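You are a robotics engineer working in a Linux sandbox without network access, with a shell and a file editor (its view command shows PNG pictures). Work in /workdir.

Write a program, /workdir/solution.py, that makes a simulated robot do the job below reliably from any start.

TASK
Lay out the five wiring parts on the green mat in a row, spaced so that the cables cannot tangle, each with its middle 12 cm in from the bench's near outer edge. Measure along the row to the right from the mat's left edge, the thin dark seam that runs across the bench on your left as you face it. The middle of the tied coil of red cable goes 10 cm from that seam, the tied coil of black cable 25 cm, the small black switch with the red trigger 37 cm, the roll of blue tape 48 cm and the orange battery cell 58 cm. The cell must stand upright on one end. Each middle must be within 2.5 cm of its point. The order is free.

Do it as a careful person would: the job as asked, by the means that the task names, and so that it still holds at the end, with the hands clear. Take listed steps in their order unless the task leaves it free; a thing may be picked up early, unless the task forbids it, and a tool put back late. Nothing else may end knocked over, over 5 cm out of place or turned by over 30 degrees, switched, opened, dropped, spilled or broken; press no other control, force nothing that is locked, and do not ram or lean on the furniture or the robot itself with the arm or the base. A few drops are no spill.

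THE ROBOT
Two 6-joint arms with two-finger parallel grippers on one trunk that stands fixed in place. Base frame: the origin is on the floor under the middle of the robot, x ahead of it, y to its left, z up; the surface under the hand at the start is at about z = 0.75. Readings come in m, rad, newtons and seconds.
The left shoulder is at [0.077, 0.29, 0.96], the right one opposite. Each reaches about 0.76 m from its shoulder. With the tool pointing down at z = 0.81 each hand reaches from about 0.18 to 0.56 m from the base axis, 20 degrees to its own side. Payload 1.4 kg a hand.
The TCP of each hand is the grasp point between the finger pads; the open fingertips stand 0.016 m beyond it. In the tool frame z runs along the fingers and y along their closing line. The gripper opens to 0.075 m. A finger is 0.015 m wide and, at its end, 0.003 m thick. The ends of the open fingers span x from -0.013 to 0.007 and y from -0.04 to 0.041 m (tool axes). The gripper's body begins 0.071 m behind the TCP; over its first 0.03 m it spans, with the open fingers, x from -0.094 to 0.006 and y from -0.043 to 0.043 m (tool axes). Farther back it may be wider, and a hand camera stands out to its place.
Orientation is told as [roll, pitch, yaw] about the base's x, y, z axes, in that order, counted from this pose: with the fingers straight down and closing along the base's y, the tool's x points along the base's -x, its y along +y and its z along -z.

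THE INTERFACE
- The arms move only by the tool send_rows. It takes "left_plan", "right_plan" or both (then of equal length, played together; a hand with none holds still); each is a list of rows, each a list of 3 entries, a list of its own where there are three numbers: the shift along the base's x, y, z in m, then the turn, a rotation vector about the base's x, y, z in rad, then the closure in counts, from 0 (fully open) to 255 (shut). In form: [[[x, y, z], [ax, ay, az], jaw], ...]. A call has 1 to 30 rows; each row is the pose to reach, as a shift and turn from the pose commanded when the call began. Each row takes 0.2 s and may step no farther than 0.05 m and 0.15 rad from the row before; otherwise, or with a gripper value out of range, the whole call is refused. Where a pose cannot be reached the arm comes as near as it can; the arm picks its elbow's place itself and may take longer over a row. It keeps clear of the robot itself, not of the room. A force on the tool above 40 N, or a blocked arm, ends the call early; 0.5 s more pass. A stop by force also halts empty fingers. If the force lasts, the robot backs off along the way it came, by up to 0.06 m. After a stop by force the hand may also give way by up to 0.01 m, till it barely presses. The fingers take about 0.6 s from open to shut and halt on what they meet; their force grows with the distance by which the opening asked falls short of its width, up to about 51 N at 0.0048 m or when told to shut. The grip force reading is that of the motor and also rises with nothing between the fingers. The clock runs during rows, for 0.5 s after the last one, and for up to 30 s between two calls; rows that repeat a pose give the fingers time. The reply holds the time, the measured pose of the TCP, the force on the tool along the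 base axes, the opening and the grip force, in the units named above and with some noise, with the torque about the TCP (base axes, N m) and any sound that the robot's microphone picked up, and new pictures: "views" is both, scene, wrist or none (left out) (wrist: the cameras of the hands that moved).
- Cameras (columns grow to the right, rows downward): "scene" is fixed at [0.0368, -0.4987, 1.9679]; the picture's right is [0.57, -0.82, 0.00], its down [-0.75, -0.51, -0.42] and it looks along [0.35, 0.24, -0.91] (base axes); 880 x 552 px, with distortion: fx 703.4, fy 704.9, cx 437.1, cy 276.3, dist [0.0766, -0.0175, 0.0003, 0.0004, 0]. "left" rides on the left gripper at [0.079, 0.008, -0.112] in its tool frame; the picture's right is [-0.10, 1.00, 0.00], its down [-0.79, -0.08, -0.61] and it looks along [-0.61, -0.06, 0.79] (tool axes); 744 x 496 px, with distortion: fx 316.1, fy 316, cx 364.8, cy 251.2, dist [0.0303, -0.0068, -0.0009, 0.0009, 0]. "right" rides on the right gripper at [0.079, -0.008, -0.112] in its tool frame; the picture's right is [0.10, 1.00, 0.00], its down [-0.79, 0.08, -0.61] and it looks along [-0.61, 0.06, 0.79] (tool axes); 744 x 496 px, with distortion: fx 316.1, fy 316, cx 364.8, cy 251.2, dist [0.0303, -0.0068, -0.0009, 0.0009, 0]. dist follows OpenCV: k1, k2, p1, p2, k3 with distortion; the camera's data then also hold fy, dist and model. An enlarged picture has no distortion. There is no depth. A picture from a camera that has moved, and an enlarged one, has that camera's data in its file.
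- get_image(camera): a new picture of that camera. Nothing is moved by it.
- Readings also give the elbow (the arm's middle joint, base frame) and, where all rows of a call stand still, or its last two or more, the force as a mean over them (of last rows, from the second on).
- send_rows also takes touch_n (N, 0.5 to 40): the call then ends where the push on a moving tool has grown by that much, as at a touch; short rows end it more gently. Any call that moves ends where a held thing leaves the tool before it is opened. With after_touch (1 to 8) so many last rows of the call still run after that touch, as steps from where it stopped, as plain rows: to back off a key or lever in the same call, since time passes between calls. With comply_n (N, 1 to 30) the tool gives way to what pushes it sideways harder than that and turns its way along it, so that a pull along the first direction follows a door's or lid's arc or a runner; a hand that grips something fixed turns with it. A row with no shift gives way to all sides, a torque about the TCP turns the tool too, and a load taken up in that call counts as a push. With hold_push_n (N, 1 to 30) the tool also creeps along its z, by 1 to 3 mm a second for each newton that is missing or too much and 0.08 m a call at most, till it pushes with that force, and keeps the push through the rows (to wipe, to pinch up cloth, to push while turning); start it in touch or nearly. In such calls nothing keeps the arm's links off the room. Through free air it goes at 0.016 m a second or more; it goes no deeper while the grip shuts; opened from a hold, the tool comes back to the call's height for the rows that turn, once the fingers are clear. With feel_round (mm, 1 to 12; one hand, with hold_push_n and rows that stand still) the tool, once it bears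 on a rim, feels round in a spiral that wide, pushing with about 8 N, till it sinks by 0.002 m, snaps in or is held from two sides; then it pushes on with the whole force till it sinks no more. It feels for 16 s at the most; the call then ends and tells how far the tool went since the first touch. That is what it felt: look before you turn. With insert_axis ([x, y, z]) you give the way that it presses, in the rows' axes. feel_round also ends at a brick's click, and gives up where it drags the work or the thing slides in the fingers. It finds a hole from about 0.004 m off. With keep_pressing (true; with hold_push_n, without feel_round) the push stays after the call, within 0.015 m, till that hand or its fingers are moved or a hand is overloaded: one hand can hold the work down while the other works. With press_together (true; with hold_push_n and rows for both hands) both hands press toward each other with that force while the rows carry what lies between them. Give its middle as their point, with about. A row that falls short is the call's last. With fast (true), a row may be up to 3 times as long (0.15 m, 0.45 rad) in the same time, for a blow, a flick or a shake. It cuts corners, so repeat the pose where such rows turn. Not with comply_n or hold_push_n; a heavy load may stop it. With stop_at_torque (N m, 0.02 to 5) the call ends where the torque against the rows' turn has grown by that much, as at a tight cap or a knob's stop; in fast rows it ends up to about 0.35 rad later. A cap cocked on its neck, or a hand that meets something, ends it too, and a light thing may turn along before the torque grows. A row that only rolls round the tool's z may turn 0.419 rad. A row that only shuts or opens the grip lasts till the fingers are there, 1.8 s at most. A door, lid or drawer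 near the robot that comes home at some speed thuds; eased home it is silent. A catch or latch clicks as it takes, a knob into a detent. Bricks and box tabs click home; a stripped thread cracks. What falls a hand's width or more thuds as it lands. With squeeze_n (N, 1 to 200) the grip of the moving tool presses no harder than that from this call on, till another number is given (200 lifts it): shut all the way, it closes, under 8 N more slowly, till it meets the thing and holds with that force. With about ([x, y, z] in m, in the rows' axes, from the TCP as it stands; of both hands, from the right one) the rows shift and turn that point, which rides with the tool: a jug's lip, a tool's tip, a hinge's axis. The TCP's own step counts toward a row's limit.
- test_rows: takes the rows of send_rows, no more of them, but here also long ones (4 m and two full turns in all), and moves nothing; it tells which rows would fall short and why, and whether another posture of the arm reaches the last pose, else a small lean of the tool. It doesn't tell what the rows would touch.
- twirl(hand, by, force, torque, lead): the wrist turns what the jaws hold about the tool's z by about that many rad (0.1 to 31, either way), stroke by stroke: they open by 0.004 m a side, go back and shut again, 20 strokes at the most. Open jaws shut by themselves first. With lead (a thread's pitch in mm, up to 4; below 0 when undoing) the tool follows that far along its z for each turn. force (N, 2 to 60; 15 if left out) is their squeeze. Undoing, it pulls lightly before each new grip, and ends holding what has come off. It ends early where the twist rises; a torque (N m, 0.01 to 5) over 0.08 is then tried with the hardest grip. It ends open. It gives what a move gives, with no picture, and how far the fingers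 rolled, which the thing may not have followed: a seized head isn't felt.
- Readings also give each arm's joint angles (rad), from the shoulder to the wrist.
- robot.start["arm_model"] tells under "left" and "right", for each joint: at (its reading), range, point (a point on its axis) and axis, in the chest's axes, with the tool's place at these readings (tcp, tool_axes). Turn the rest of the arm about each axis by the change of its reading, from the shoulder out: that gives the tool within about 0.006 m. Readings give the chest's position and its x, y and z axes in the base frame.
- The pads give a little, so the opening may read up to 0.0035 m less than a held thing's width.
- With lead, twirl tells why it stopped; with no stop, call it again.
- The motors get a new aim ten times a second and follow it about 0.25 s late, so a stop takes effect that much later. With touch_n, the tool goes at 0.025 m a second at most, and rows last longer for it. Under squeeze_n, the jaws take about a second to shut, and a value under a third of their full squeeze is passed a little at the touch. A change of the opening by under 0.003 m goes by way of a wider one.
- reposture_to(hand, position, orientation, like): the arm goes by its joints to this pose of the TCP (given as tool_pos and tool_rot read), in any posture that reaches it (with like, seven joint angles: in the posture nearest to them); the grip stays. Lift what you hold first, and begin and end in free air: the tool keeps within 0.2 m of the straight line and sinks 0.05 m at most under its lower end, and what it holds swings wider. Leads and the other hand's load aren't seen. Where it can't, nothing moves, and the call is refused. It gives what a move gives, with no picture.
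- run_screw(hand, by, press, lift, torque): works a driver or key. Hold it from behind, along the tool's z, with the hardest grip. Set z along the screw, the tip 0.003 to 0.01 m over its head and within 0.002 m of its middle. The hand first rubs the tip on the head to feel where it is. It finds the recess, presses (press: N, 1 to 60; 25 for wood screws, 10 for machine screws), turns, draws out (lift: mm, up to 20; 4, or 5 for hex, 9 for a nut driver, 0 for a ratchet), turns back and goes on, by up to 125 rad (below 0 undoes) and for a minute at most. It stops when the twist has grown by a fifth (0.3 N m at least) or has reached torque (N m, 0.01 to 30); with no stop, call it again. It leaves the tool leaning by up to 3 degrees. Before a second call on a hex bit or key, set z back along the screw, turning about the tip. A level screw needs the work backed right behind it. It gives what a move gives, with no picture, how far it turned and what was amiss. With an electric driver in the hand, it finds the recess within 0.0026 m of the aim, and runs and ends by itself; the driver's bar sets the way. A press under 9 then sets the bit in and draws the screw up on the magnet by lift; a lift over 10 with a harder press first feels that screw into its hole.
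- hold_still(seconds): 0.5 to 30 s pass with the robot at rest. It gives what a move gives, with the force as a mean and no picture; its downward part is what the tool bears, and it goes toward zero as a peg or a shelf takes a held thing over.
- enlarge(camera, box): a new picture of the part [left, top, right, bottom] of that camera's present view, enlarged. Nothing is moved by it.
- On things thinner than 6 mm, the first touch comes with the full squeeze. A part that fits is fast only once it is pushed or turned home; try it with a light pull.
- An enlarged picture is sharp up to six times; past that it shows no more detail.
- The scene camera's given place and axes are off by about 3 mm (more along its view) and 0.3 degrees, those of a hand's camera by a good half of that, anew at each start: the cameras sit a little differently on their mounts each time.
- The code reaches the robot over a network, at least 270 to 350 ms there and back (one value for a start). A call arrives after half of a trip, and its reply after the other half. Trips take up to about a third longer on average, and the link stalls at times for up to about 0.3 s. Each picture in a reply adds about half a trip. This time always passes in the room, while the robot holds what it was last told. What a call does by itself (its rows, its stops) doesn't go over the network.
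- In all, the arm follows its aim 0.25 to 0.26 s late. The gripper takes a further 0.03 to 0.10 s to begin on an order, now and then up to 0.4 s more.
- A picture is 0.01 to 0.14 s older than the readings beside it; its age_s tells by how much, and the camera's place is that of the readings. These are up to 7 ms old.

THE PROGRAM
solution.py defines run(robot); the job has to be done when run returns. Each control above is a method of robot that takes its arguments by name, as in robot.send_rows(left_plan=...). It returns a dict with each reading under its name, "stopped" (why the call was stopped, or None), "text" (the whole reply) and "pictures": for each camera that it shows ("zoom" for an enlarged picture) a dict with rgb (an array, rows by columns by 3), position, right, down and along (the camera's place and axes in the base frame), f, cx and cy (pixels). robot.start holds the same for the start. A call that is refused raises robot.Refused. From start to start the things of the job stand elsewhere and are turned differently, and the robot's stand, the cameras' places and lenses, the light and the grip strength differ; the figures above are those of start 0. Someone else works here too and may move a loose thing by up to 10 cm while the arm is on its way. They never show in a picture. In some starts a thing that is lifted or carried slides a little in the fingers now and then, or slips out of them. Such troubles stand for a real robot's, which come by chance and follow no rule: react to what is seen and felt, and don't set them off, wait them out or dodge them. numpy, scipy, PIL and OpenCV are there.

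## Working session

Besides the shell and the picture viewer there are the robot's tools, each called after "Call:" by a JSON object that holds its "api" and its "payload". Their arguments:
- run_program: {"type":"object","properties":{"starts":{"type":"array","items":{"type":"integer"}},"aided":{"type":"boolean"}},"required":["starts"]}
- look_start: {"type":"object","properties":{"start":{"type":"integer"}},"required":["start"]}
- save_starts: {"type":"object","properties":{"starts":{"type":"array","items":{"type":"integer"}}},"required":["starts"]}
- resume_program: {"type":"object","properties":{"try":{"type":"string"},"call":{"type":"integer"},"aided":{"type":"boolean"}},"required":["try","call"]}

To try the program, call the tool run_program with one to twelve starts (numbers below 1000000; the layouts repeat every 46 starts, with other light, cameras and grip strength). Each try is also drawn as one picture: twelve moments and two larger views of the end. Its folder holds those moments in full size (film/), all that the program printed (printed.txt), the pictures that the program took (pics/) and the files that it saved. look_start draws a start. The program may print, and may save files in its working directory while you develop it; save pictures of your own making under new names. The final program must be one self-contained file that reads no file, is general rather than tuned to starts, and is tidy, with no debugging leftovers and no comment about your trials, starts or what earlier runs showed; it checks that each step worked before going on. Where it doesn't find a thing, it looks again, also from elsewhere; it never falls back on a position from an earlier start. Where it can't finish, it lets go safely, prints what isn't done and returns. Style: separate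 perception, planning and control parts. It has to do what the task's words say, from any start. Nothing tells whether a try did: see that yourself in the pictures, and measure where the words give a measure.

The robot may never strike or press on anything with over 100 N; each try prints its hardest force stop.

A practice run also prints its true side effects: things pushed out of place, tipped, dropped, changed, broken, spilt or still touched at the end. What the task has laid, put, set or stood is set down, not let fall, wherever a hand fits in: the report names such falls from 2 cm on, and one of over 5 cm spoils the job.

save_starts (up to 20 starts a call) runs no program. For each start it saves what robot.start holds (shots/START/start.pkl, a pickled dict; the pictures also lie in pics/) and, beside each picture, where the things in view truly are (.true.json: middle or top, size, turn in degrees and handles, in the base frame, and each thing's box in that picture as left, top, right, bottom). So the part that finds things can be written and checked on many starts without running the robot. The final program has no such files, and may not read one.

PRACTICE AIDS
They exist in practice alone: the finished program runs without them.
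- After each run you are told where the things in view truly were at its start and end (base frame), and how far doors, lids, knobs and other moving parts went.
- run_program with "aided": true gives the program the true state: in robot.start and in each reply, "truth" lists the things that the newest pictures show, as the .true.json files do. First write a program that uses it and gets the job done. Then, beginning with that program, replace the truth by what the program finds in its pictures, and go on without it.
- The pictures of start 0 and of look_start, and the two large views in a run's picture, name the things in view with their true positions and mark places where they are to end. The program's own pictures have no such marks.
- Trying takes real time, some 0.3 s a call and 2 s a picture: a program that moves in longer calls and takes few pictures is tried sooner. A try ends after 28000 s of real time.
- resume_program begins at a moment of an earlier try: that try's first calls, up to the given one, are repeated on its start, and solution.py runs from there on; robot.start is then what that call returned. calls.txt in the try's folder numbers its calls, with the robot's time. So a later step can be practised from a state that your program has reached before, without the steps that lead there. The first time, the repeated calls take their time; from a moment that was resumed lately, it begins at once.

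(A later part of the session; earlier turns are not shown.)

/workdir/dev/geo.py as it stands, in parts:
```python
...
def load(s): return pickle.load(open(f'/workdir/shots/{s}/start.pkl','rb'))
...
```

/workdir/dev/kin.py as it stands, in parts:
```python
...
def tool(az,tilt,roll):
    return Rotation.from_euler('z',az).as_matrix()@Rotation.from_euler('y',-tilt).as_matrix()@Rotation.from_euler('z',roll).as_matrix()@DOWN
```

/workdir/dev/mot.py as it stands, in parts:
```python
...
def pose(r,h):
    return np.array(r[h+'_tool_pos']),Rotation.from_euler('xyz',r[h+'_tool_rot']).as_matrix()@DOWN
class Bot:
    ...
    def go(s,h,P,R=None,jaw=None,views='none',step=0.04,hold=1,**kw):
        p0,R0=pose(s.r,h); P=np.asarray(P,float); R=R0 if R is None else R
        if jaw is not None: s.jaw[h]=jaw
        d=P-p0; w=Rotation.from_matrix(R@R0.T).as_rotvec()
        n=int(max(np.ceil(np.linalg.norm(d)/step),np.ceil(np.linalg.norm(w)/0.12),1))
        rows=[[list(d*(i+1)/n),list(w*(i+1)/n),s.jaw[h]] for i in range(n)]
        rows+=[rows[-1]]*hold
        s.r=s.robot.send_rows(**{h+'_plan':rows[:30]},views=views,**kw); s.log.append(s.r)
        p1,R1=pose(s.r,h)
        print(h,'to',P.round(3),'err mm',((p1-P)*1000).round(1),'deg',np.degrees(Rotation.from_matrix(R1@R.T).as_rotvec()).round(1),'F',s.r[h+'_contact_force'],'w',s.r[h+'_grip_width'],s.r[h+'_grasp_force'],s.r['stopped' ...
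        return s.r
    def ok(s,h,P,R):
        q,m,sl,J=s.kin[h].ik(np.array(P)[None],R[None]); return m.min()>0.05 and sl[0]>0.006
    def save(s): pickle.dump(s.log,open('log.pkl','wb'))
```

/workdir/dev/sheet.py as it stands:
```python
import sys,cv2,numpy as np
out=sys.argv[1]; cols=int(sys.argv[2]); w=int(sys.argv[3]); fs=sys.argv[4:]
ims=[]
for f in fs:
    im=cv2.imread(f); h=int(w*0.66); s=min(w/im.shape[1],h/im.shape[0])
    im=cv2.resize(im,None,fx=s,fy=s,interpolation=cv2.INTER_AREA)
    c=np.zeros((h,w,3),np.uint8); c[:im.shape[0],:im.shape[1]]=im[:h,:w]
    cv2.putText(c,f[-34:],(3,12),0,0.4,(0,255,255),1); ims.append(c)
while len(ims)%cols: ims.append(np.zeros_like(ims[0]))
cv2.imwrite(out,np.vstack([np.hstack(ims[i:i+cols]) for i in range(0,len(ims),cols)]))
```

Call:
{"api": "run_program", "payload": {"starts": [0,2,8,13], "aided": true}}

```text
start 0: the program ran to its end; ended at 81 s after 32 calls; force stops 0; side effects: none; picture: runs/005_start0/film.png
truly, at the start (base frame, m): trigger switch middle [0.387, -0.355, 0.759], turned -66.0 degrees; yellow line second back mat top [0.5, -0.216, 0.75], turned 90.0 degrees; lithium cell middle [0.282, 0.027, 0.782], turned 178.0 degrees; tied cable hank middle [0.409, 0.165, 0.765], turned 90.0 degrees; tied cable hank middle [0.579, -0.013, 0.765], turned 90.0 degrees; masking tape middle [0.462, -0.143, 0.76], turned 94.0 degrees; switch trigger middle [0.403, -0.384, 0.759], slid to -0.0 (shut 0.0, open 0.007); controller board middle [0.64, 0.213, 0.795], turned 95.0 degrees; controller board middle [0.64, 0.213, 0.777], turned 92.0 degrees; controller board middle [0.64, 0.213, 0.759], turned 88.0 degrees; controller board middle [0.64, 0.297, 0.777], turned 87.0 degrees
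truly, at the end (base frame, m): trigger switch middle [0.387, -0.355, 0.759], turned -66.0 degrees; yellow line second back mat top [0.5, -0.216, 0.75], turned 90.0 degrees; lithium cell middle [0.282, 0.027, 0.782], turned 178.0 degrees; tied cable hank middle [0.409, 0.165, 0.765], turned 90.0 degrees; tied cable hank middle [0.579, -0.013, 0.765], turned 90.0 degrees; masking tape middle [0.462, -0.143, 0.76], turned 94.0 degrees; switch trigger middle [0.403, -0.384, 0.759], slid to -0.0 (shut 0.0, open 0.007); green harness wire middle [0.385, 0.554, 0.752]; green harness wire middle [0.511, 0.465, 0.752]; green harness wire middle [0.526, 0.619, 0.752]
truly, parts that move: switch trigger slides from 0 (shut) to 7 (open) mm: -0 at the start, -0 to -0 on the way, -0 at the end
] F [-3.6, 4.6, -0.3] w 0.0749 0.1 None
left to [ 0.363 -0.031  0.966] err mm [-3.1 -5.  -8.3] deg [ 0.1  1.2 -1.1] F [0.7, -0.2, -1.4] w 0.0749 0.0 None
left to [0.409 0.13  1.022] err mm [ 2.9 -0.3  4.9] deg [-0.3 -0.2  0.4] F [3.8, -3.5, 2.4] w 0.0749 0.1 None
left to [0.268 0.233 0.94 ] err mm [2.7 0.9 1.9] deg [-0.3 -0.6 -0.8] F [1.4, -1.5, 1.8] w 0.0749 0.0 None
left to [0.433 0.204 1.012] err mm [-5.6  1.3  0.9] deg [0.2 0.1 1. ] F [-5.4, 1.3, -2.3] w 0.0749 0.0 None
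left to [0.303 0.264 0.944] err mm [4.6 1.9 1.3] deg [ 0.1 -0.1 -0.4] F [1.6, -1.2, 0.0] w 0.0749 0.1 None
left to [0.261 0.282 0.947] err mm [ 0.  -3.5 -1.7] deg [-0.6 -0.1  1. ] F [2.6, -0.2, 0.6] w 0.0749 0.0 None
left to [0.2  0.45 1.  ] err mm [-2.9  0.5  0.3] deg [-0.2  0.4 -0.6] F [-1.3, -1.8, -2.2] w 0.0749 0.0 None
right to [ 0.474 -0.151  0.88 ] err mm [ 5.  -1.1  3.6] deg [ 0.7 -0.1 -0.3] F [-12.3, -3.9, -2.6] w 0.0749 0.0 None
right to [ 0.417 -0.299  0.906] err mm [-1.4  0.5 -3.8] deg [-0.8  1.1  0.1] F [4.0, 1.4, 1.4] w 0.0749 0.0 None
right to [ 0.248 -0.214  0.993] err mm [-0.7 -0.9 -3.1] deg [-0.4 -0.2 -0.3] F [2.0, -0.7, -0.3] w 0.0749 0.0 None
right to [0.235 0.041 0.884] err mm [-1.7 -0.   3.8] deg [0.8 0.2 0.1] F [-2.0, -7.3, -1.5] w 0.0749 0.1 None
right to [ 0.379 -0.245  0.899] err mm [-0.8  1.4  2.6] deg [-0.2 -1.  -0. ] F [-3.5, -0.7, -0.6] w 0.0749 0.1 None
right to [0.381 0.043 1.   ] err mm [1.3 0.  1.8] deg [0.6 0.5 0.7] F [-5.0, -6.3, -4.5] w 0.0749 0.0 None
right to [0.242 0.012 0.914] err mm [ 2.  -0.9 -7.6] deg [-0.9 -0.2 -0.3] F [3.2, 4.1, 0.4] w 0.0749 0.0 None
right to [ 0.249 -0.289  0.965] err mm [-0.2  3.4  3.7] deg [0.6 0.5 0.1] F [-2.0, -0.2, -1.6] w 0.0749 0.1 None
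right to [ 0.397 -0.24   0.904] err mm [ 1.3 -5.3  0.7] deg [-0.3 -0.9  0.2] F [-6.2, -0.9, -0.5] w 0.0749 0.1 None
right to [ 0.394 -0.149  0.928] err mm [-2.1  2.9 -3.5] deg [-0.   1.2 -0.1] F [4.3, 1.6, 0.7] w 0.0749 0.0 None
right to [ 0.282 -0.174  0.959] err mm [3.7 0.2 1.5] deg [-0.1 -0.9  0.1] F [5.8, 1.3, 1.6] w 0.0749 0.1 None
right to [ 0.397 -0.282  1.023] err mm [-5.5  0.5 -5. ] deg [-0.4  1.6 -0.2] F [-1.5, 0.9, -1.6] w 0.0749 0.2 None
right to [ 0.335 -0.12   0.971] err mm [ 2.5 -1.4 10.5] deg [ 1.7 -1.2  0.2] F [-0.9, -2.2, 1.1] w 0.0749 0.1 None
right to [ 0.337 -0.287  0.906] err mm [-2.1  0.6 -3.9] deg [-0.4  0.3  0.9] F [-1.2, 0.4, 0.8] w 0.0749 0.0 None
right to [ 0.2  -0.45  1.  ] err mm [ 1.5 -1.6 -3.2] deg [ 0.4  1.  -0.5] F [2.9, -1.0, 0.5] w 0.0749 0.1 None

start 2: the program ran to its end; ended at 80 s after 32 calls; force stops 0; side effects: none; picture: runs/005_start2/film.png
truly, at the start (base frame, m): trigger switch middle [0.357, -0.274, 0.759], turned 33.0 degrees; yellow line second back mat top [0.55, -0.316, 0.75], turned 90.0 degrees; lithium cell middle [0.31, -0.173, 0.783], turned 9.0 degrees; tied cable hank middle [0.492, 0.055, 0.765], turned 90.0 degrees; tied cable hank middle [0.62, -0.059, 0.765], turned 90.0 degrees; masking tape middle [0.578, -0.281, 0.76], turned 57.0 degrees; switch trigger middle [0.383, -0.254, 0.759], slid to -0.0 (shut 0.0, open 0.007)
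truly, at the end (base frame, m): trigger switch middle [0.357, -0.274, 0.759], turned 33.0 degrees; yellow line second back mat top [0.55, -0.316, 0.75], turned 90.0 degrees; lithium cell middle [0.31, -0.173, 0.783], turned 9.0 degrees; tied cable hank middle [0.492, 0.055, 0.765], turned 90.0 degrees; tied cable hank middle [0.62, -0.059, 0.765], turned 90.0 degrees; masking tape middle [0.578, -0.281, 0.76], turned 57.0 degrees; green harness wire middle [0.435, 0.454, 0.752]; switch trigger middle [0.383, -0.254, 0.759], slid to -0.0 (shut 0.0, open 0.007)
truly, parts that move: switch trigger slides from 0 (shut) to 7 (open) mm: -0 at the start, -0 to -0 on the way, -0 at the end
.2, 1.6] w 0.0749 0.1 None
left to [0.318 0.233 0.94 ] err mm [ 3.1 -2.9  5.8] deg [ 0.  -0.8 -0.6] F [2.8, -2.1, 1.7] w 0.0749 0.2 None
left to [0.483 0.204 1.012] err mm [-4.3  2.3  1.7] deg [ 0.6 -0.5  0.7] F [-6.9, 1.0, -3.5] w 0.0749 0.0 None
left to [0.353 0.264 0.944] err mm [ 5.2  0.1 -2.1] deg [-0.   0.5 -0.4] F [3.9, -1.1, 1.8] w 0.0749 0.2 None
left to [0.311 0.282 0.947] err mm [ 0.1  0.5 -0.1] deg [-0.8 -0.3  0.6] F [1.6, -0.2, -0.3] w 0.0749 0.1 None
left to [0.467 0.299 0.906] err mm [-5.8 -2.3  1.4] deg [ 0.2  0.5 -0.6] F [-3.0, -0.2, -0.7] w 0.0749 0.0 None
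left to [0.298 0.214 0.993] err mm [ 2.6  1.3 -5.2] deg [-0.3  0.2  0.5] F [0.6, 0.1, -1.5] w 0.0749 0.1 None
left to [0.2  0.45 1.  ] err mm [ 0.5 -0.7  3.3] deg [ 0.1 -0.6 -0.1] F [-1.3, -2.5, -1.8] w 0.0749 0.0 None
right to [0.285 0.041 0.884] err mm [-1.9 -1.4  0.9] deg [0.3 0.6 0.1] F [-2.1, -4.8, 0.2] w 0.0749 0.1 None
right to [ 0.429 -0.245  0.899] err mm [-0.6  1.7  0.6] deg [-0.2 -0.7 -0.2] F [-3.6, -1.0, -0.6] w 0.0749 0.0 None
right to [0.292 0.012 0.914] err mm [ 1.4 -2.9  0. ] deg [0.6 0.1 0.8] F [-3.6, -3.2, -1.8] w 0.0749 0.0 None
right to [ 0.299 -0.289  0.965] err mm [-1.1  2.2 -3.8] deg [-0.1  0.6 -0.7] F [-0.8, -0.2, -0.9] w 0.0749 0.1 None
right to [ 0.447 -0.24   0.904] err mm [ 2.  -2.5  4.7] deg [-0.3 -1.1  0.5] F [-5.6, -1.6, -0.9] w 0.0749 0.0 None
right to [ 0.444 -0.149  0.928] err mm [-1.   3.4 -7.2] deg [-0.4  1.4 -0.2] F [5.6, 2.0, 0.8] w 0.0749 0.0 None
right to [ 0.332 -0.174  0.959] err mm [3.1 1.1 3.3] deg [-0.  -0.7  0.4] F [1.8, 0.4, 0.3] w 0.0749 0.1 None
right to [ 0.447 -0.282  1.023] err mm [-4.8 -1.1 -5. ] deg [-0.   1.2 -0.7] F [3.5, 1.0, -0.1] w 0.0749 0.1 None
right to [ 0.385 -0.12   0.971] err mm [ 3.3 -0.9  8.6] deg [ 1.4 -1.   0.2] F [1.4, 0.4, 1.8] w 0.0749 0.1 None
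right to [ 0.387 -0.287  0.906] err mm [-1.3  0.4 -1.1] deg [-0.2  0.1  1.2] F [-8.5, -2.0, -0.9] w 0.0749 0.1 None
right to [ 0.286 -0.282  1.004] err mm [ 3.3  0.2 -2.9] deg [ 0.   0.4 -0. ] F [4.5, 0.7, 0.9] w 0.0749 0.0 None
right to [ 0.315 -0.233  0.932] err mm [-2.1 -1.   0.9] deg [ 0.1  0.7 -1.2] F [0.6, 0.1, -0.5] w 0.0749 0.1 None
right to [ 0.508 -0.267  0.949] err mm [-2.3  2.1  4.5] deg [-0.6 -1.2  0.9] F [-3.3, -0.3, -0.4] w 0.0749 0.1 None
right to [ 0.412 -0.16   0.882] err mm [ 3.1 -0.2  0.6] deg [ 0.3 -0.5 -0.9] F [-0.2, -0.8, 1.1] w 0.0749 0.0 None
right to [ 0.2  -0.45  1.  ] err mm [-1.7 -0.1 -6. ] deg [0.4 1.3 0.6] F [-0.1, 2.3, -2.5] w 0.0749 0.1 None

start 8: the program ran to its end; ended at 82 s after 32 calls; force stops 0; side effects: none; picture: runs/005_start8/film.png
truly, at the start (base frame, m): trigger switch middle [0.453, -0.246, 0.759], turned 108.0 degrees; yellow line second back mat top [0.55, -0.266, 0.75], turned 90.0 degrees; lithium cell middle [0.426, 0.055, 0.782], turned 46.0 degrees; tied cable hank middle [0.58, 0.258, 0.765], turned 90.0 degrees; tied cable hank middle [0.665, 0.073, 0.765], turned 90.0 degrees; masking tape middle [0.668, -0.166, 0.76], turned 125.0 degrees; switch trigger middle [0.44, -0.215, 0.759], slid to -0.0 (shut 0.0, open 0.007)
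truly, at the end (base frame, m): trigger switch middle [0.453, -0.246, 0.759], turned 108.0 degrees; yellow line second back mat top [0.55, -0.266, 0.75], turned 90.0 degrees; lithium cell middle [0.426, 0.055, 0.782], turned 46.0 degrees; tied cable hank middle [0.58, 0.258, 0.765], turned 90.0 degrees; tied cable hank middle [0.665, 0.073, 0.765], turned 90.0 degrees; masking tape middle [0.668, -0.166, 0.76], turned 125.0 degrees; green harness wire middle [0.435, 0.504, 0.752]; switch trigger middle [0.44, -0.215, 0.759], slid to -0.0 (shut 0.0, open 0.007); green harness wire middle [0.561, 0.415, 0.752]
truly, parts that move: switch trigger slides from 0 (shut) to 7 (open) mm: -0 at the start, -0 to -0 on the way, -0 at the end
8] deg [1.  1.8 0.1] F [2.2, -1.5, -0.2] w 0.075 0.1 None
left to [0.318 0.233 0.94 ] err mm [ 0.8 -1.9  6.1] deg [ 0.1 -0.9 -0.7] F [2.4, -2.4, 1.7] w 0.075 0.1 None
left to [0.483 0.204 1.012] err mm [-1.6  1.2  1.8] deg [ 0.1 -0.9  0.8] F [-9.6, 2.1, -5.9] w 0.075 0.0 None
left to [0.353 0.264 0.944] err mm [ 2.2 -1.1 -2.2] deg [ 0.1  0.8 -0.5] F [4.4, -1.5, 1.0] w 0.075 0.1 None
left to [0.311 0.282 0.947] err mm [1.5 0.1 0. ] deg [-0.7 -0.5  0.7] F [6.2, 0.5, 2.1] w 0.075 0.1 None
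left to [0.467 0.299 0.906] err mm [-6.1 -0.5  2.3] deg [ 0.3  0.7 -1.1] F [-3.4, -0.3, -0.4] w 0.075 0.1 None
left to [0.298 0.214 0.993] err mm [ 3.3  1.8 -5.6] deg [-0.3  0.4  1.1] F [2.9, -0.1, 1.4] w 0.075 0.1 None
left to [0.2  0.45 1.  ] err mm [ 0.6 -1.3  3.8] deg [ 0.5 -0.7 -0.4] F [-2.1, -2.3, -2.3] w 0.075 0.1 None
right to [0.285 0.041 0.884] err mm [ 0.9 -1.9  1.9] deg [0.9 0.1 0.1] F [-1.9, -5.0, -0.6] w 0.075 0.1 None
right to [ 0.429 -0.245  0.899] err mm [-0.3  1.6 -0.2] deg [-0.7 -1.  -0.2] F [-7.4, -0.5, -1.8] w 0.075 0.1 None
right to [0.292 0.012 0.914] err mm [ 0.1 -1.7  1.4] deg [0.6 0.2 0.7] F [-2.8, -3.6, -0.7] w 0.075 0.1 None
right to [ 0.299 -0.289  0.965] err mm [-0.9  3.7 -5.8] deg [-0.1  0.5 -0.1] F [-3.4, 0.7, -2.4] w 0.075 0.0 None
right to [ 0.447 -0.24   0.904] err mm [ 2.5 -4.2  5.2] deg [-0.4 -1.3  0. ] F [-8.1, -1.5, -1.5] w 0.075 0.1 None
right to [ 0.444 -0.149  0.928] err mm [-1.4  2.2 -6.6] deg [ 0.2  1.8 -0.2] F [7.7, 2.3, 1.2] w 0.075 0.1 None
right to [ 0.332 -0.174  0.959] err mm [2.4 0.4 2.2] deg [-0.2 -0.5  0.3] F [4.0, 1.1, 1.3] w 0.075 0.0 None
right to [ 0.447 -0.282  1.023] err mm [-3.8 -0.2 -6.1] deg [-0.3  1.2 -0. ] F [0.7, 0.9, -1.2] w 0.075 0.0 None
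right to [ 0.385 -0.12   0.971] err mm [ 2.2  0.8 12.7] deg [ 1.7 -1.4 -0. ] F [-0.4, -0.9, 1.3] w 0.075 0.1 None
right to [ 0.387 -0.287  0.906] err mm [-1.7 -1.3 -2.7] deg [-0.3  0.   1.1] F [-4.9, 0.3, -0.5] w 0.075 0.1 None
right to [ 0.286 -0.282  1.004] err mm [ 2.6  0.1 -1.8] deg [ 0.2  0.4 -0.1] F [4.7, 1.2, 1.7] w 0.075 0.1 None
right to [ 0.315 -0.233  0.932] err mm [-0.2  1.2  0.2] deg [ 0.3  0.8 -1. ] F [3.9, 0.0, 1.3] w 0.075 0.0 None
right to [ 0.508 -0.267  0.949] err mm [-1.6  0.3  2.8] deg [-0.4 -0.6  1. ] F [-6.0, 0.3, -2.5] w 0.075 0.1 None
right to [ 0.412 -0.16   0.882] err mm [4.5 0.8 1.4] deg [ 0.3 -1.1 -0.9] F [-0.1, -0.3, 1.4] w 0.075 0.1 None
right to [ 0.2  -0.45  1.  ] err mm [-4.4 -0.9 -4.7] deg [0.2 1.4 0.3] F [-1.9, 1.7, -2.3] w 0.075 0.1 None

start 13: the program ran to its end; ended at 80 s after 32 calls; force stops 0; side effects: none; picture: runs/005_start13/film.png
truly, at the start (base frame, m): trigger switch middle [0.298, -0.139, 0.759], turned -145.0 degrees; yellow line second back mat top [0.5, -0.216, 0.75], turned 90.0 degrees; lithium cell middle [0.443, 0.013, 0.782], turned -120.0 degrees; tied cable hank middle [0.413, 0.2, 0.765], turned 90.0 degrees; tied cable hank middle [0.676, 0.106, 0.765], turned 90.0 degrees; masking tape middle [0.512, -0.108, 0.76], turned -174.0 degrees; switch trigger middle [0.273, -0.161, 0.759], slid to -0.0 (shut 0.0, open 0.007); controller board middle [0.64, 0.321, 0.795], turned 95.0 degrees; controller board middle [0.64, 0.321, 0.777], turned 92.0 degrees
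truly, at the end (base frame, m): trigger switch middle [0.298, -0.139, 0.759], turned -145.0 degrees; yellow line second back mat top [0.5, -0.216, 0.75], turned 90.0 degrees; lithium cell middle [0.443, 0.013, 0.782], turned -120.0 degrees; tied cable hank middle [0.413, 0.2, 0.765], turned 90.0 degrees; tied cable hank middle [0.676, 0.106, 0.765], turned 90.0 degrees; masking tape middle [0.512, -0.108, 0.76], turned -174.0 degrees; green harness wire middle [0.385, 0.554, 0.752]; switch trigger middle [0.273, -0.161, 0.759], slid to -0.0 (shut 0.0, open 0.007); green harness wire middle [0.511, 0.465, 0.752]; green harness wire middle [0.526, 0.619, 0.752]
truly, parts that move: switch trigger slides from 0 (shut) to 7 (open) mm: -0 at the start, -0 to -0 on the way, -0 at the end
, -0.4] w 0.0751 0.1 None
left to [ 0.363 -0.031  0.966] err mm [ -1.8  -0.9 -10.6] deg [ 0.2  1.1 -1.2] F [0.6, -0.4, -1.4] w 0.0751 0.2 None
left to [0.409 0.13  1.022] err mm [2.2 0.5 7. ] deg [-0.8 -0.2  0.5] F [0.8, -1.9, 0.1] w 0.0751 0.1 None
left to [0.268 0.233 0.94 ] err mm [ 2.7 -2.2  2.2] deg [-0.4 -0.4 -0.8] F [0.4, -1.1, 0.5] w 0.0751 0.0 None
left to [0.433 0.204 1.012] err mm [-4.7  2.9  2.1] deg [ 0.2 -0.1  1.1] F [-4.4, 0.5, -2.6] w 0.0751 0.0 None
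left to [0.303 0.264 0.944] err mm [ 3.  -2.2 -5. ] deg [ 0.4  0.4 -1. ] F [4.7, -1.5, 2.5] w 0.0751 0.0 None
left to [0.261 0.282 0.947] err mm [-0.6  0.8 -2. ] deg [-0.6  0.1  1.2] F [0.8, 1.0, -1.4] w 0.0751 0.1 None
left to [0.2  0.45 1.  ] err mm [-1.6 -0.5  0.4] deg [-0.1 -0.1 -0.7] F [-1.0, -2.0, -1.1] w 0.0751 0.0 None
right to [ 0.474 -0.151  0.88 ] err mm [-0.3  1.   0.7] deg [ 0.4 -0.5 -0.2] F [-7.4, -3.4, -1.8] w 0.0751 0.0 None
right to [ 0.417 -0.299  0.906] err mm [-0.1 -1.  -3.5] deg [-0.5  1.5 -0.1] F [6.5, 1.2, 0.5] w 0.0751 0.1 None
right to [ 0.248 -0.214  0.993] err mm [-0.1  1.4  1.8] deg [-0.3 -0.9  0.1] F [-0.6, -1.9, -2.0] w 0.0751 0.1 None
right to [0.235 0.041 0.884] err mm [-4.2 -5.1  0.9] deg [0.2 0.3 0.3] F [-2.3, -4.8, -1.1] w 0.0751 0.1 None
right to [ 0.379 -0.245  0.899] err mm [ 1.7  2.6 -2.6] deg [-0.3 -0.6 -0.3] F [-4.3, 0.0, -1.2] w 0.0751 0.1 None
right to [0.381 0.043 1.   ] err mm [ 1.1 -1.4  2.4] deg [ 1.  -0.1  0.6] F [-5.5, -6.5, -3.7] w 0.0751 0.0 None
right to [0.242 0.012 0.914] err mm [ 1.9  3.5 -5.1] deg [-1.3  0.4 -0.3] F [3.1, 5.0, 0.8] w 0.0751 0.1 None
right to [ 0.249 -0.289  0.965] err mm [-2.8 -0.8  0.4] deg [ 0.8  0.7 -0.5] F [1.0, 1.2, -3.9] w 0.0751 0.0 None
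right to [ 0.397 -0.24   0.904] err mm [-0.2  0.   4.8] deg [-0.4 -1.   0.7] F [-4.4, -2.1, -1.4] w 0.0751 0.0 None
right to [ 0.394 -0.149  0.928] err mm [ 0.4  2.1 -4.5] deg [-0.1  1.3 -0.5] F [4.6, 2.1, 0.2] w 0.0751 0.0 None
right to [ 0.282 -0.174  0.959] err mm [ 3.8 -0.9  2.5] deg [ 0.  -0.9  0.8] F [4.0, 0.7, 0.7] w 0.0751 0.1 None
right to [ 0.397 -0.282  1.023] err mm [-3.5 -0.3 -4.3] deg [-0.2  0.9 -0.4] F [3.5, 1.3, 0.7] w 0.0751 0.1 None
right to [ 0.335 -0.12   0.971] err mm [0.6 0.3 7.7] deg [ 1.2 -0.8  0. ] F [-1.6, -1.9, -0.5] w 0.0751 0.1 None
right to [ 0.337 -0.287  0.906] err mm [ 0.6 -2.9 -2.7] deg [-0.2 -0.1  0.7] F [0.1, 0.5, 0.5] w 0.0751 0.0 None
right to [ 0.2  -0.45  1.  ] err mm [-2.4  2.8 -4.1] deg [ 0.6  1.1 -0.4] F [-1.6, 1.3, -2.5] w 0.0751 0.0 None
```

```bash
cd /workdir; P=runs/005_start0/pics; Q=runs/005_start8/pics; python3 dev/sheet.py dev/s1.png 3 660 $P/003_left.png $P/006_left.png $P/018_right.png $P/020_right.png $P/024_right.png $Q/004_left.png $Q/008_left.png $Q/019_right.png $Q/030_right.png
```

```text
[ WARN:0@0.037] global loadsave.cpp:275 findDecoder imread_('runs/005_start0/pics/018_right.png'): can't open/read file: check file path/integrity
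Traceback (most recent call last):
  File "/workdir/dev/sheet.py", line 5, in <module>
    im=cv2.imread(f); h=int(w*0.66); s=min(w/im.shape[1],h/im.shape[0])
                                             ^^^^^^^^
AttributeError: 'NoneType' object has no attribute 'shape'
```

View /workdir/dev/s1.png

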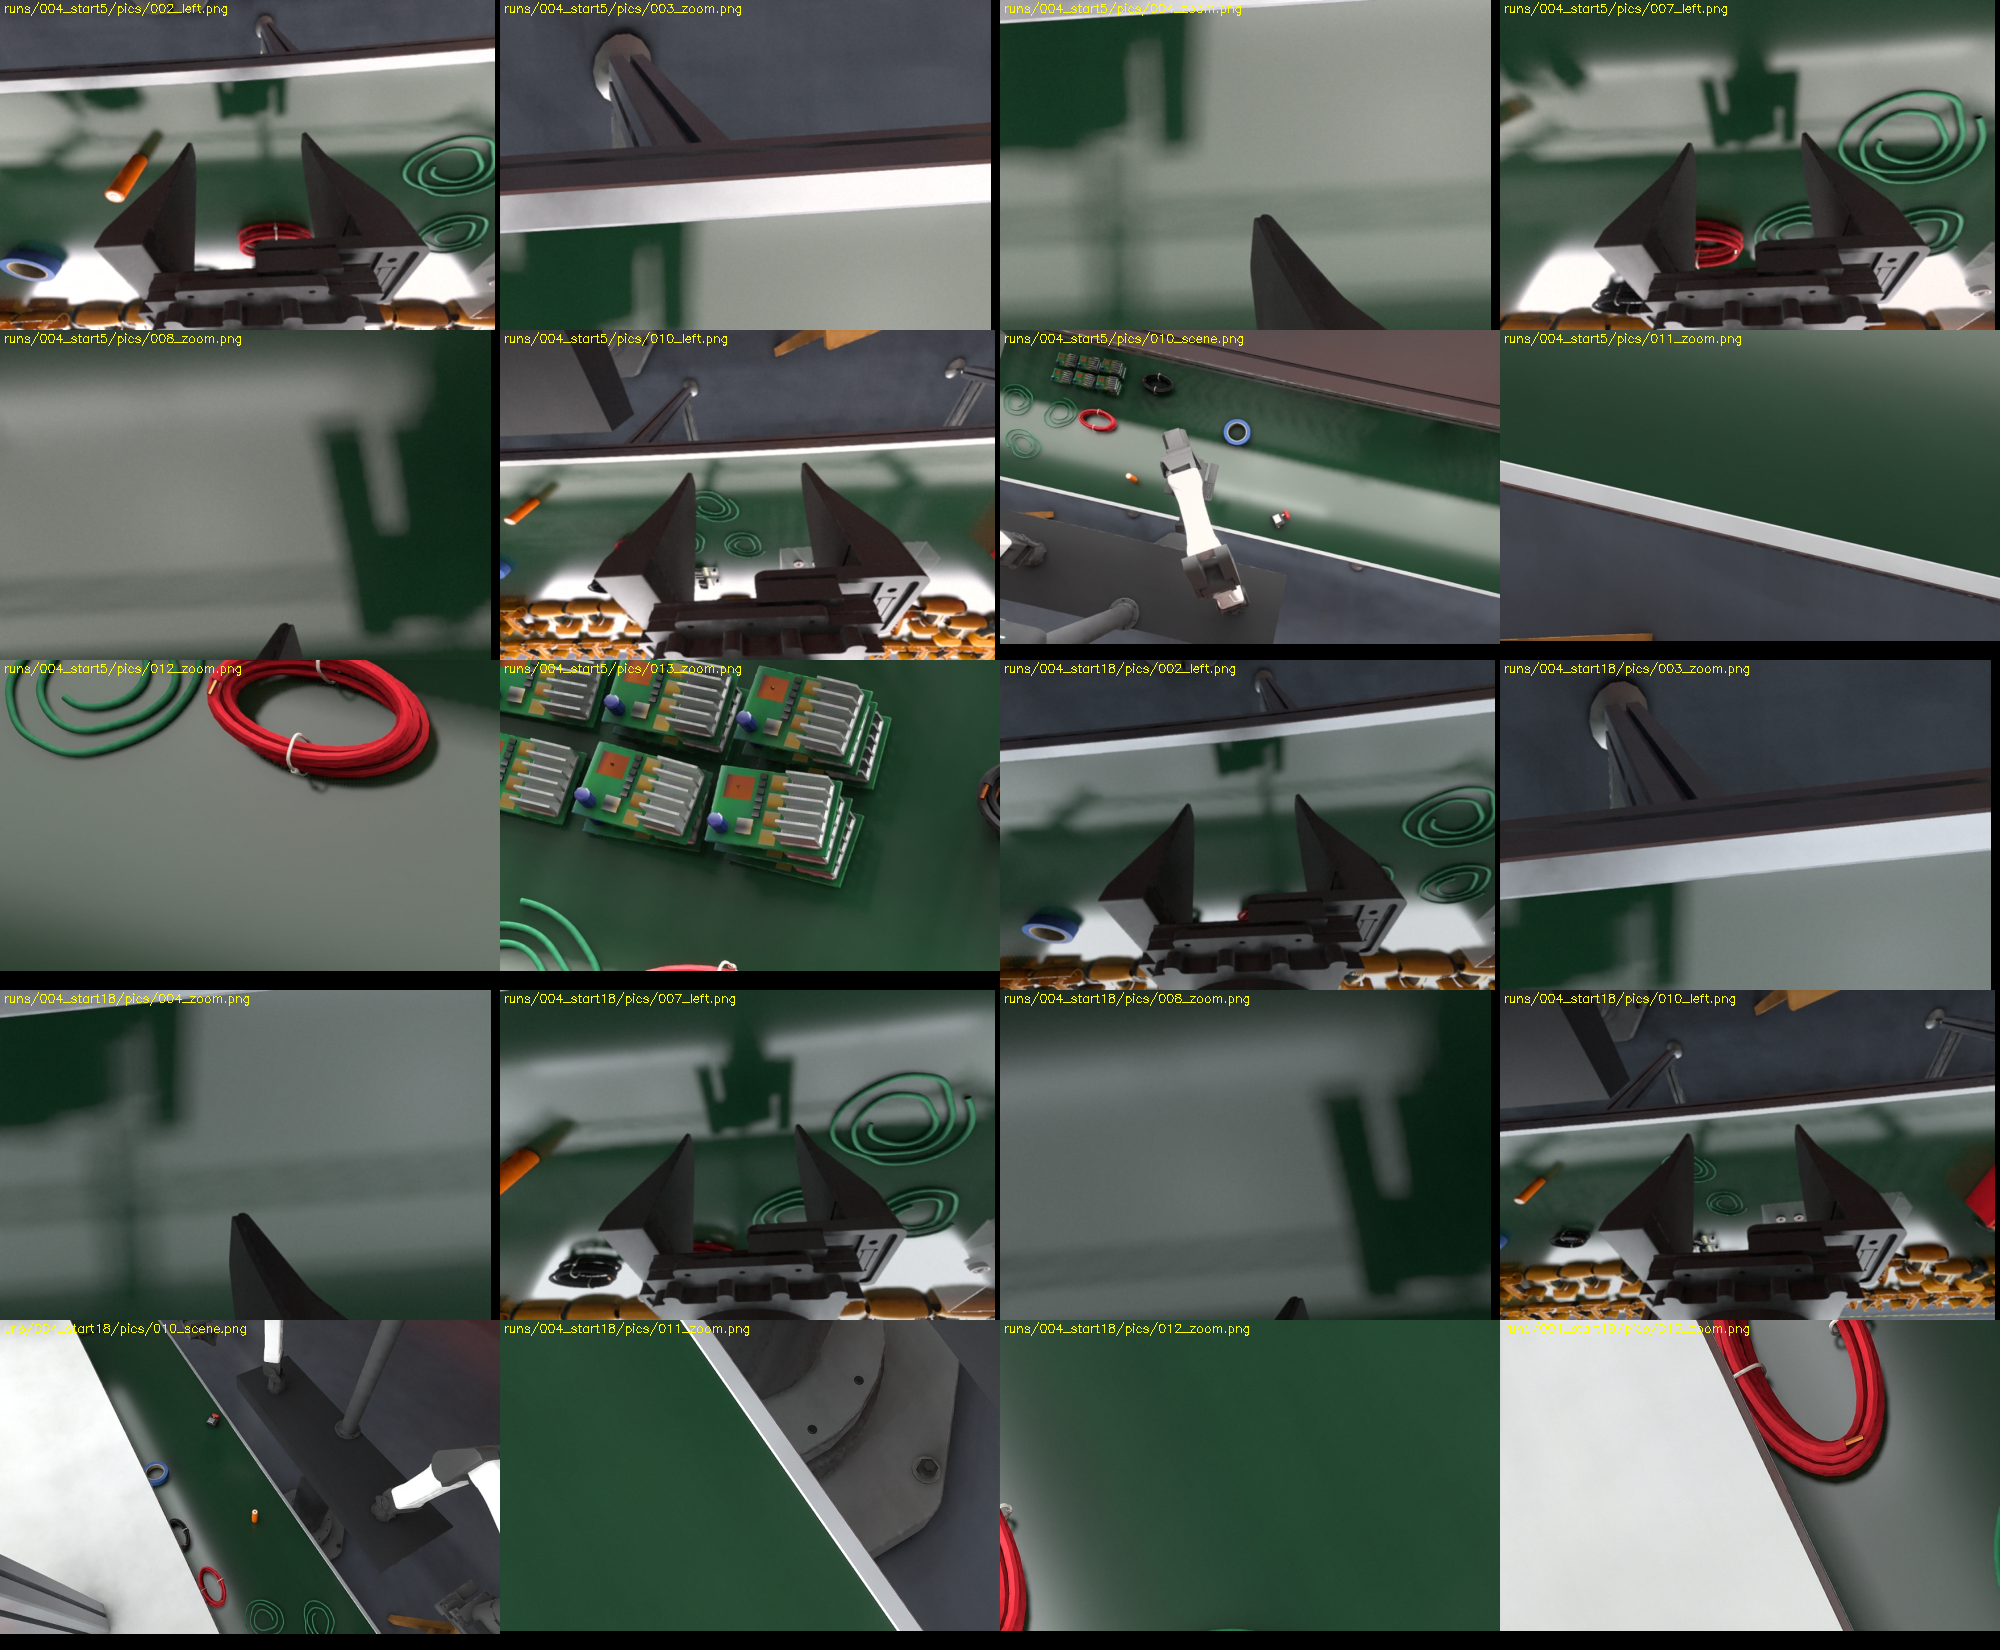

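```bash
cd /workdir; ls runs/005_start0/pics/*.png | xargs -n1 basename | tr '\n' ' '; P=(runs/005_start0/pics/*.png); Q=(runs/005_start8/pics/*.png); python3 dev/sheet.py dev/s1.png 3 600 ${P[5]} ${P[8]} ${P[19]} ${P[20]} ${P[27]} ${Q[6]} ${Q[10]} ${Q[20]} ${Q[31]}
```

```text
000_left.png 000_right.png 000_scene.png 002_left.png 002_scene.png 003_left.png 004_left.png 006_left.png 007_left.png 008_left.png 010_left.png 011_left.png 012_left.png 014_left.png 015_left.png 017_left.png 018_left.png 019_left.png 021_left.png 023_right.png 025_right.png 026_right.png 027_right.png 029_right.png 030_right.png 032_right.png 033_right.png 035_right.png 036_right.png 037_right.png 039_right.png 040_right.png 041_right.png 
```

View /workdir/dev/s1.png

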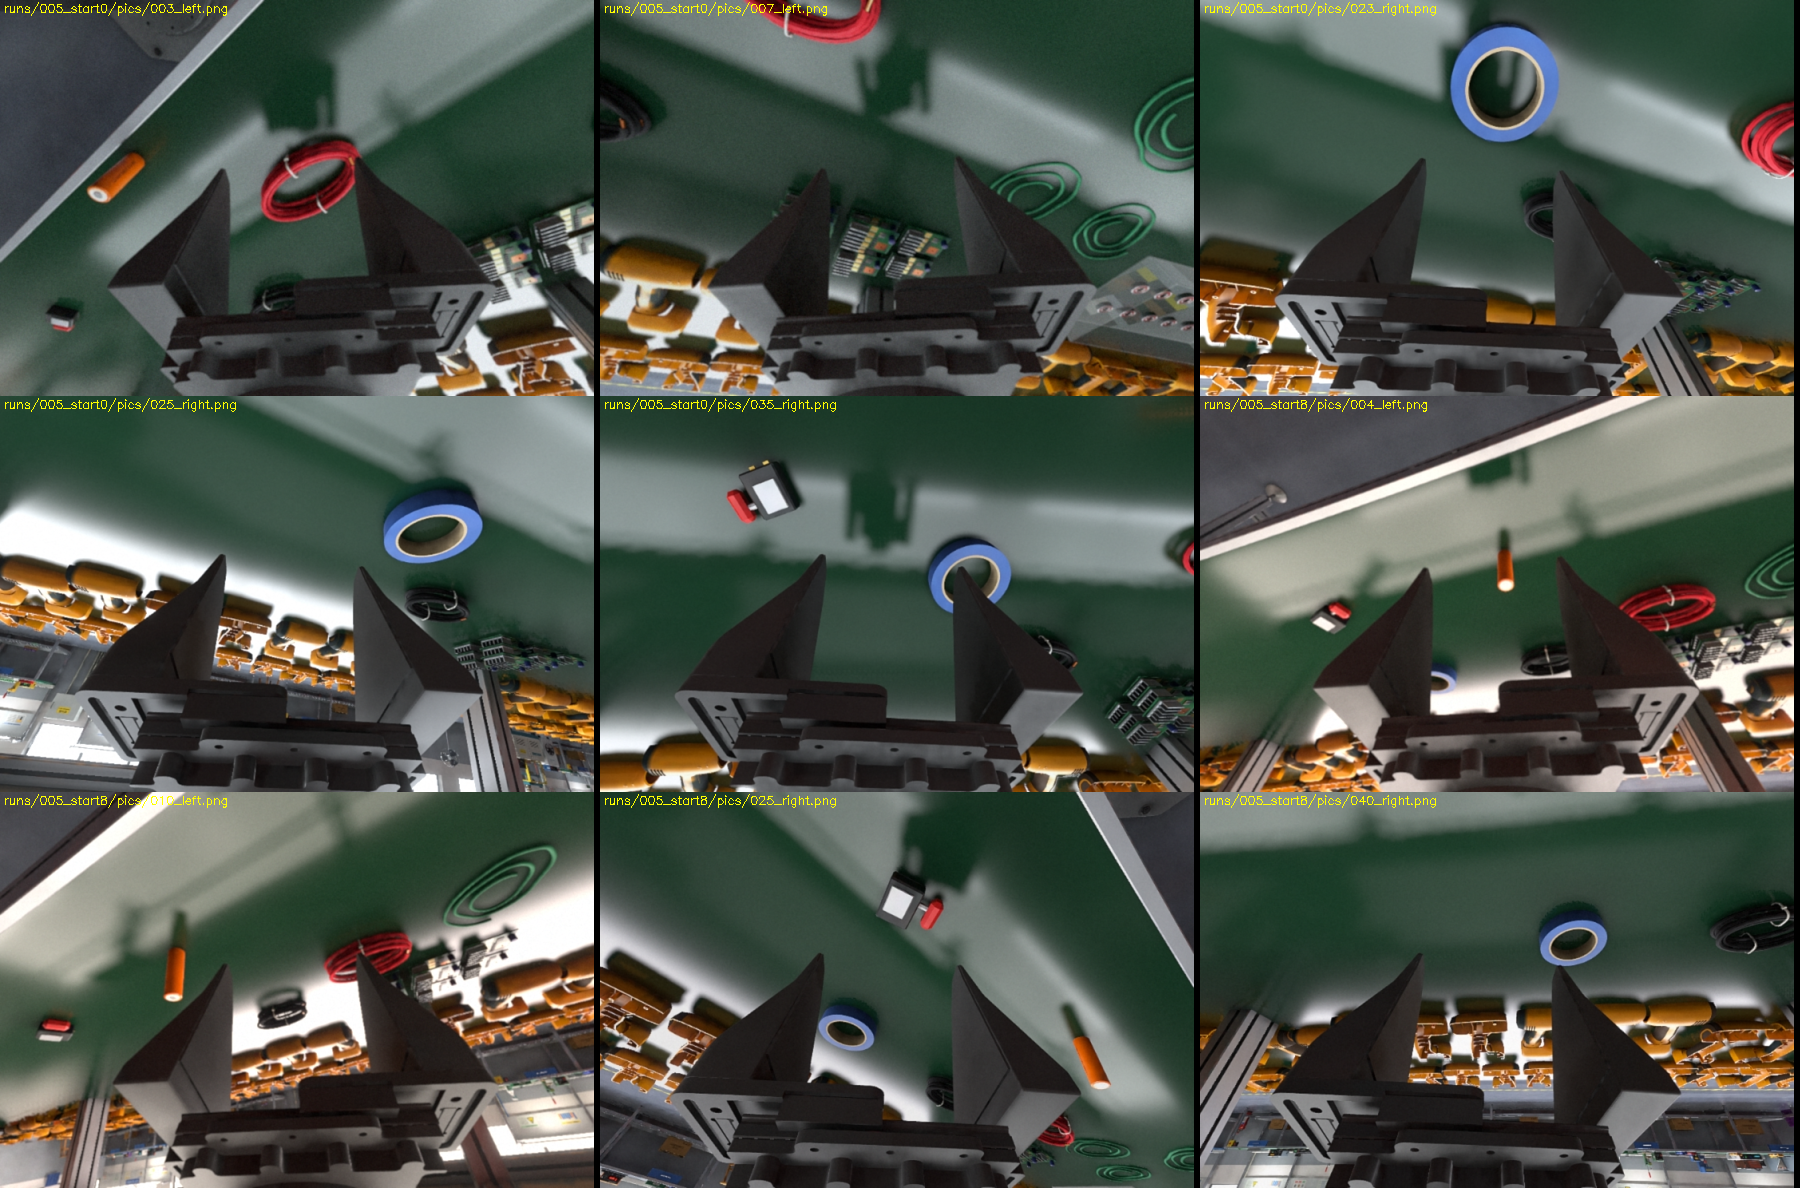

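```bash
cd /workdir; sed -i "s/        print(h,'to'/        s.note(h,'to'/" dev/mot.py; cat >> dev/mot.py <<'E'
    def note(s,*a):
        with open('note.txt','a') as f: print(*a,file=f)
    def zoom(s,name,c,P,w):
        H,W=c['rgb'].shape[:2]; h=w*H/W
        u,v=proj(c,P); u=np.clip(u,w,W-w); v=np.clip(v,h,H-h)
        z=s.robot.enlarge(camera=name,box=[int(u-w),int(v-h),int(u+w),int(v+h)]); s.log.append(z); return z
def proj(c,P):
    P=np.asarray(P,float)-np.asarray(c['position'])
    z=P@np.asarray(c['along']); x=P@np.asarray(c['right'])/z; y=P@np.asarray(c['down'])/z
    k1,k2,p1,p2,k3=c['dist']; r2=x*x+y*y; g=1+k1*r2+k2*r2*r2
    return np.array([c['f']*x*g+c['cx'],c['f']*y*g+c['cy']])
def things(s):
    o={}
    for t in s['truth']:
        n={'trigger switch':'switch','lithium cell':'cell','masking tape':'tape'}.get(t['name'])
        if t['name']=='tied cable hank': n='red' if t['size'][0]>0.12 else 'black'
        if n: o[n]=(np.array(t['centre']),np.radians(t['yaw']),t.get('tilt'))
    return o
E
cat > dev/e2.py <<'E'
def run(robot):
    b=Bot(robot); s=robot.start; T=things(s)
    park={'left':([0.15,0.5,1.0],tool(0.5,0,0)),'right':([0.15,-0.5,1.0],tool(-0.5,0,0))}
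    b.go('right',*park['right']); r=b.go('left',*park['left'],views='scene')
    c=r['pictures']['scene']
    for n,(p,y,t) in T.items(): b.zoom('scene',c,p,73)
    for h,ns in (('left',['red','black']),('right',['switch','tape','cell'])):
        for n in ns:
            p=T[n][0]; az=np.arctan2(p[1]-(0.3 if h=='left' else -0.3),p[0]-0.06); u=np.array([np.cos(az),np.sin(az),0])
            for tilt,back,up in ((0,0.03,0.08),(0.5,0.08,0.06)):
                P=p-back*u+[0,0,up]; R=tool(az,tilt,0)
                if not b.ok(h,P,R): continue
                b.go(h,P+[0,0,0.05],R,hold=0)
                r=b.go(h,P,R,views='wrist'); b.zoom(h,r['pictures'][h],p,130 if n in('red','black','tape') else 80)
            b.go(h,pose(b.r,h)[0]+[0,0,0.08],hold=0)
        b.go(h,*park[h])
    b.save()
E
cat dev/kin.py dev/mot.py dev/e2.py > solution.py
```

```text
(no output)
```

Call:
{"api": "run_program", "payload": {"starts": [0], "aided": true}}

```text
start 0: the program ran to its end; ended at 64 s after 41 calls; force stops 0; side effects: none; picture: runs/006_start0/film.png
truly, at the start (base frame, m): trigger switch middle [0.387, -0.355, 0.759], turned -66.0 degrees; yellow line second back mat top [0.5, -0.216, 0.75], turned 90.0 degrees; lithium cell middle [0.282, 0.027, 0.782], turned 178.0 degrees; tied cable hank middle [0.409, 0.165, 0.765], turned 90.0 degrees; tied cable hank middle [0.579, -0.013, 0.765], turned 90.0 degrees; masking tape middle [0.462, -0.143, 0.76], turned 94.0 degrees; switch trigger middle [0.403, -0.384, 0.759], slid to -0.0 (shut 0.0, open 0.007); controller board middle [0.64, 0.213, 0.795], turned 95.0 degrees; controller board middle [0.64, 0.213, 0.777], turned 92.0 degrees; controller board middle [0.64, 0.213, 0.759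], turned 88.0 degrees; controller board middle [0.64, 0.297, 0.777], turned 87.0 degrees
truly, at the end (base frame, m): trigger switch middle [0.331, -0.295, 0.759], turned -57.0 degrees; yellow line second back mat top [0.5, -0.216, 0.75], turned 90.0 degrees; lithium cell middle [0.282, 0.027, 0.782], turned 178.0 degrees; tied cable hank middle [0.409, 0.165, 0.765], turned 90.0 degrees; tied cable hank middle [0.579, -0.013, 0.765], turned 90.0 degrees; masking tape middle [0.462, -0.143, 0.76], turned 94.0 degrees; green harness wire middle [0.385, 0.554, 0.752]; switch trigger middle [0.351, -0.321, 0.759], slid to -0.0 (shut 0.0, open 0.007)
truly, parts that move: switch trigger slides from 0 (shut) to 7 (open) mm: -0 at the start, -0 to -0 on the way, -0 at the end
```

```bash
cd /workdir; python3 dev/sheet.py dev/s2.png 4 500 runs/006_start0/pics/*zoom.png; python3 -c "
import pickle
L=pickle.load(open('runs/005_start0/log.pkl','rb')); print(L[3]['truth'][:3])"
```

```text
[{'name': 'trigger switch', 'centre': [0.387, -0.355, 0.759], 'size': [0.034, 0.042, 0.018], 'yaw': -66.0, 'tilt': 0, 'foot_top_z': [0.75, 0.768]}, {'name': 'yellow line second back mat', 'top': [0.5, -0.216, 0.75], 'size': [1.109, 0.46], 'yaw': 90.0}, {'name': 'lithium cell', 'centre': [0.282, 0.027, 0.782], 'size': [0.018, 0.018, 0.065], 'yaw': 178.0, 'tilt': 0, 'foot_top_z': [0.75, 0.815]}]
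```

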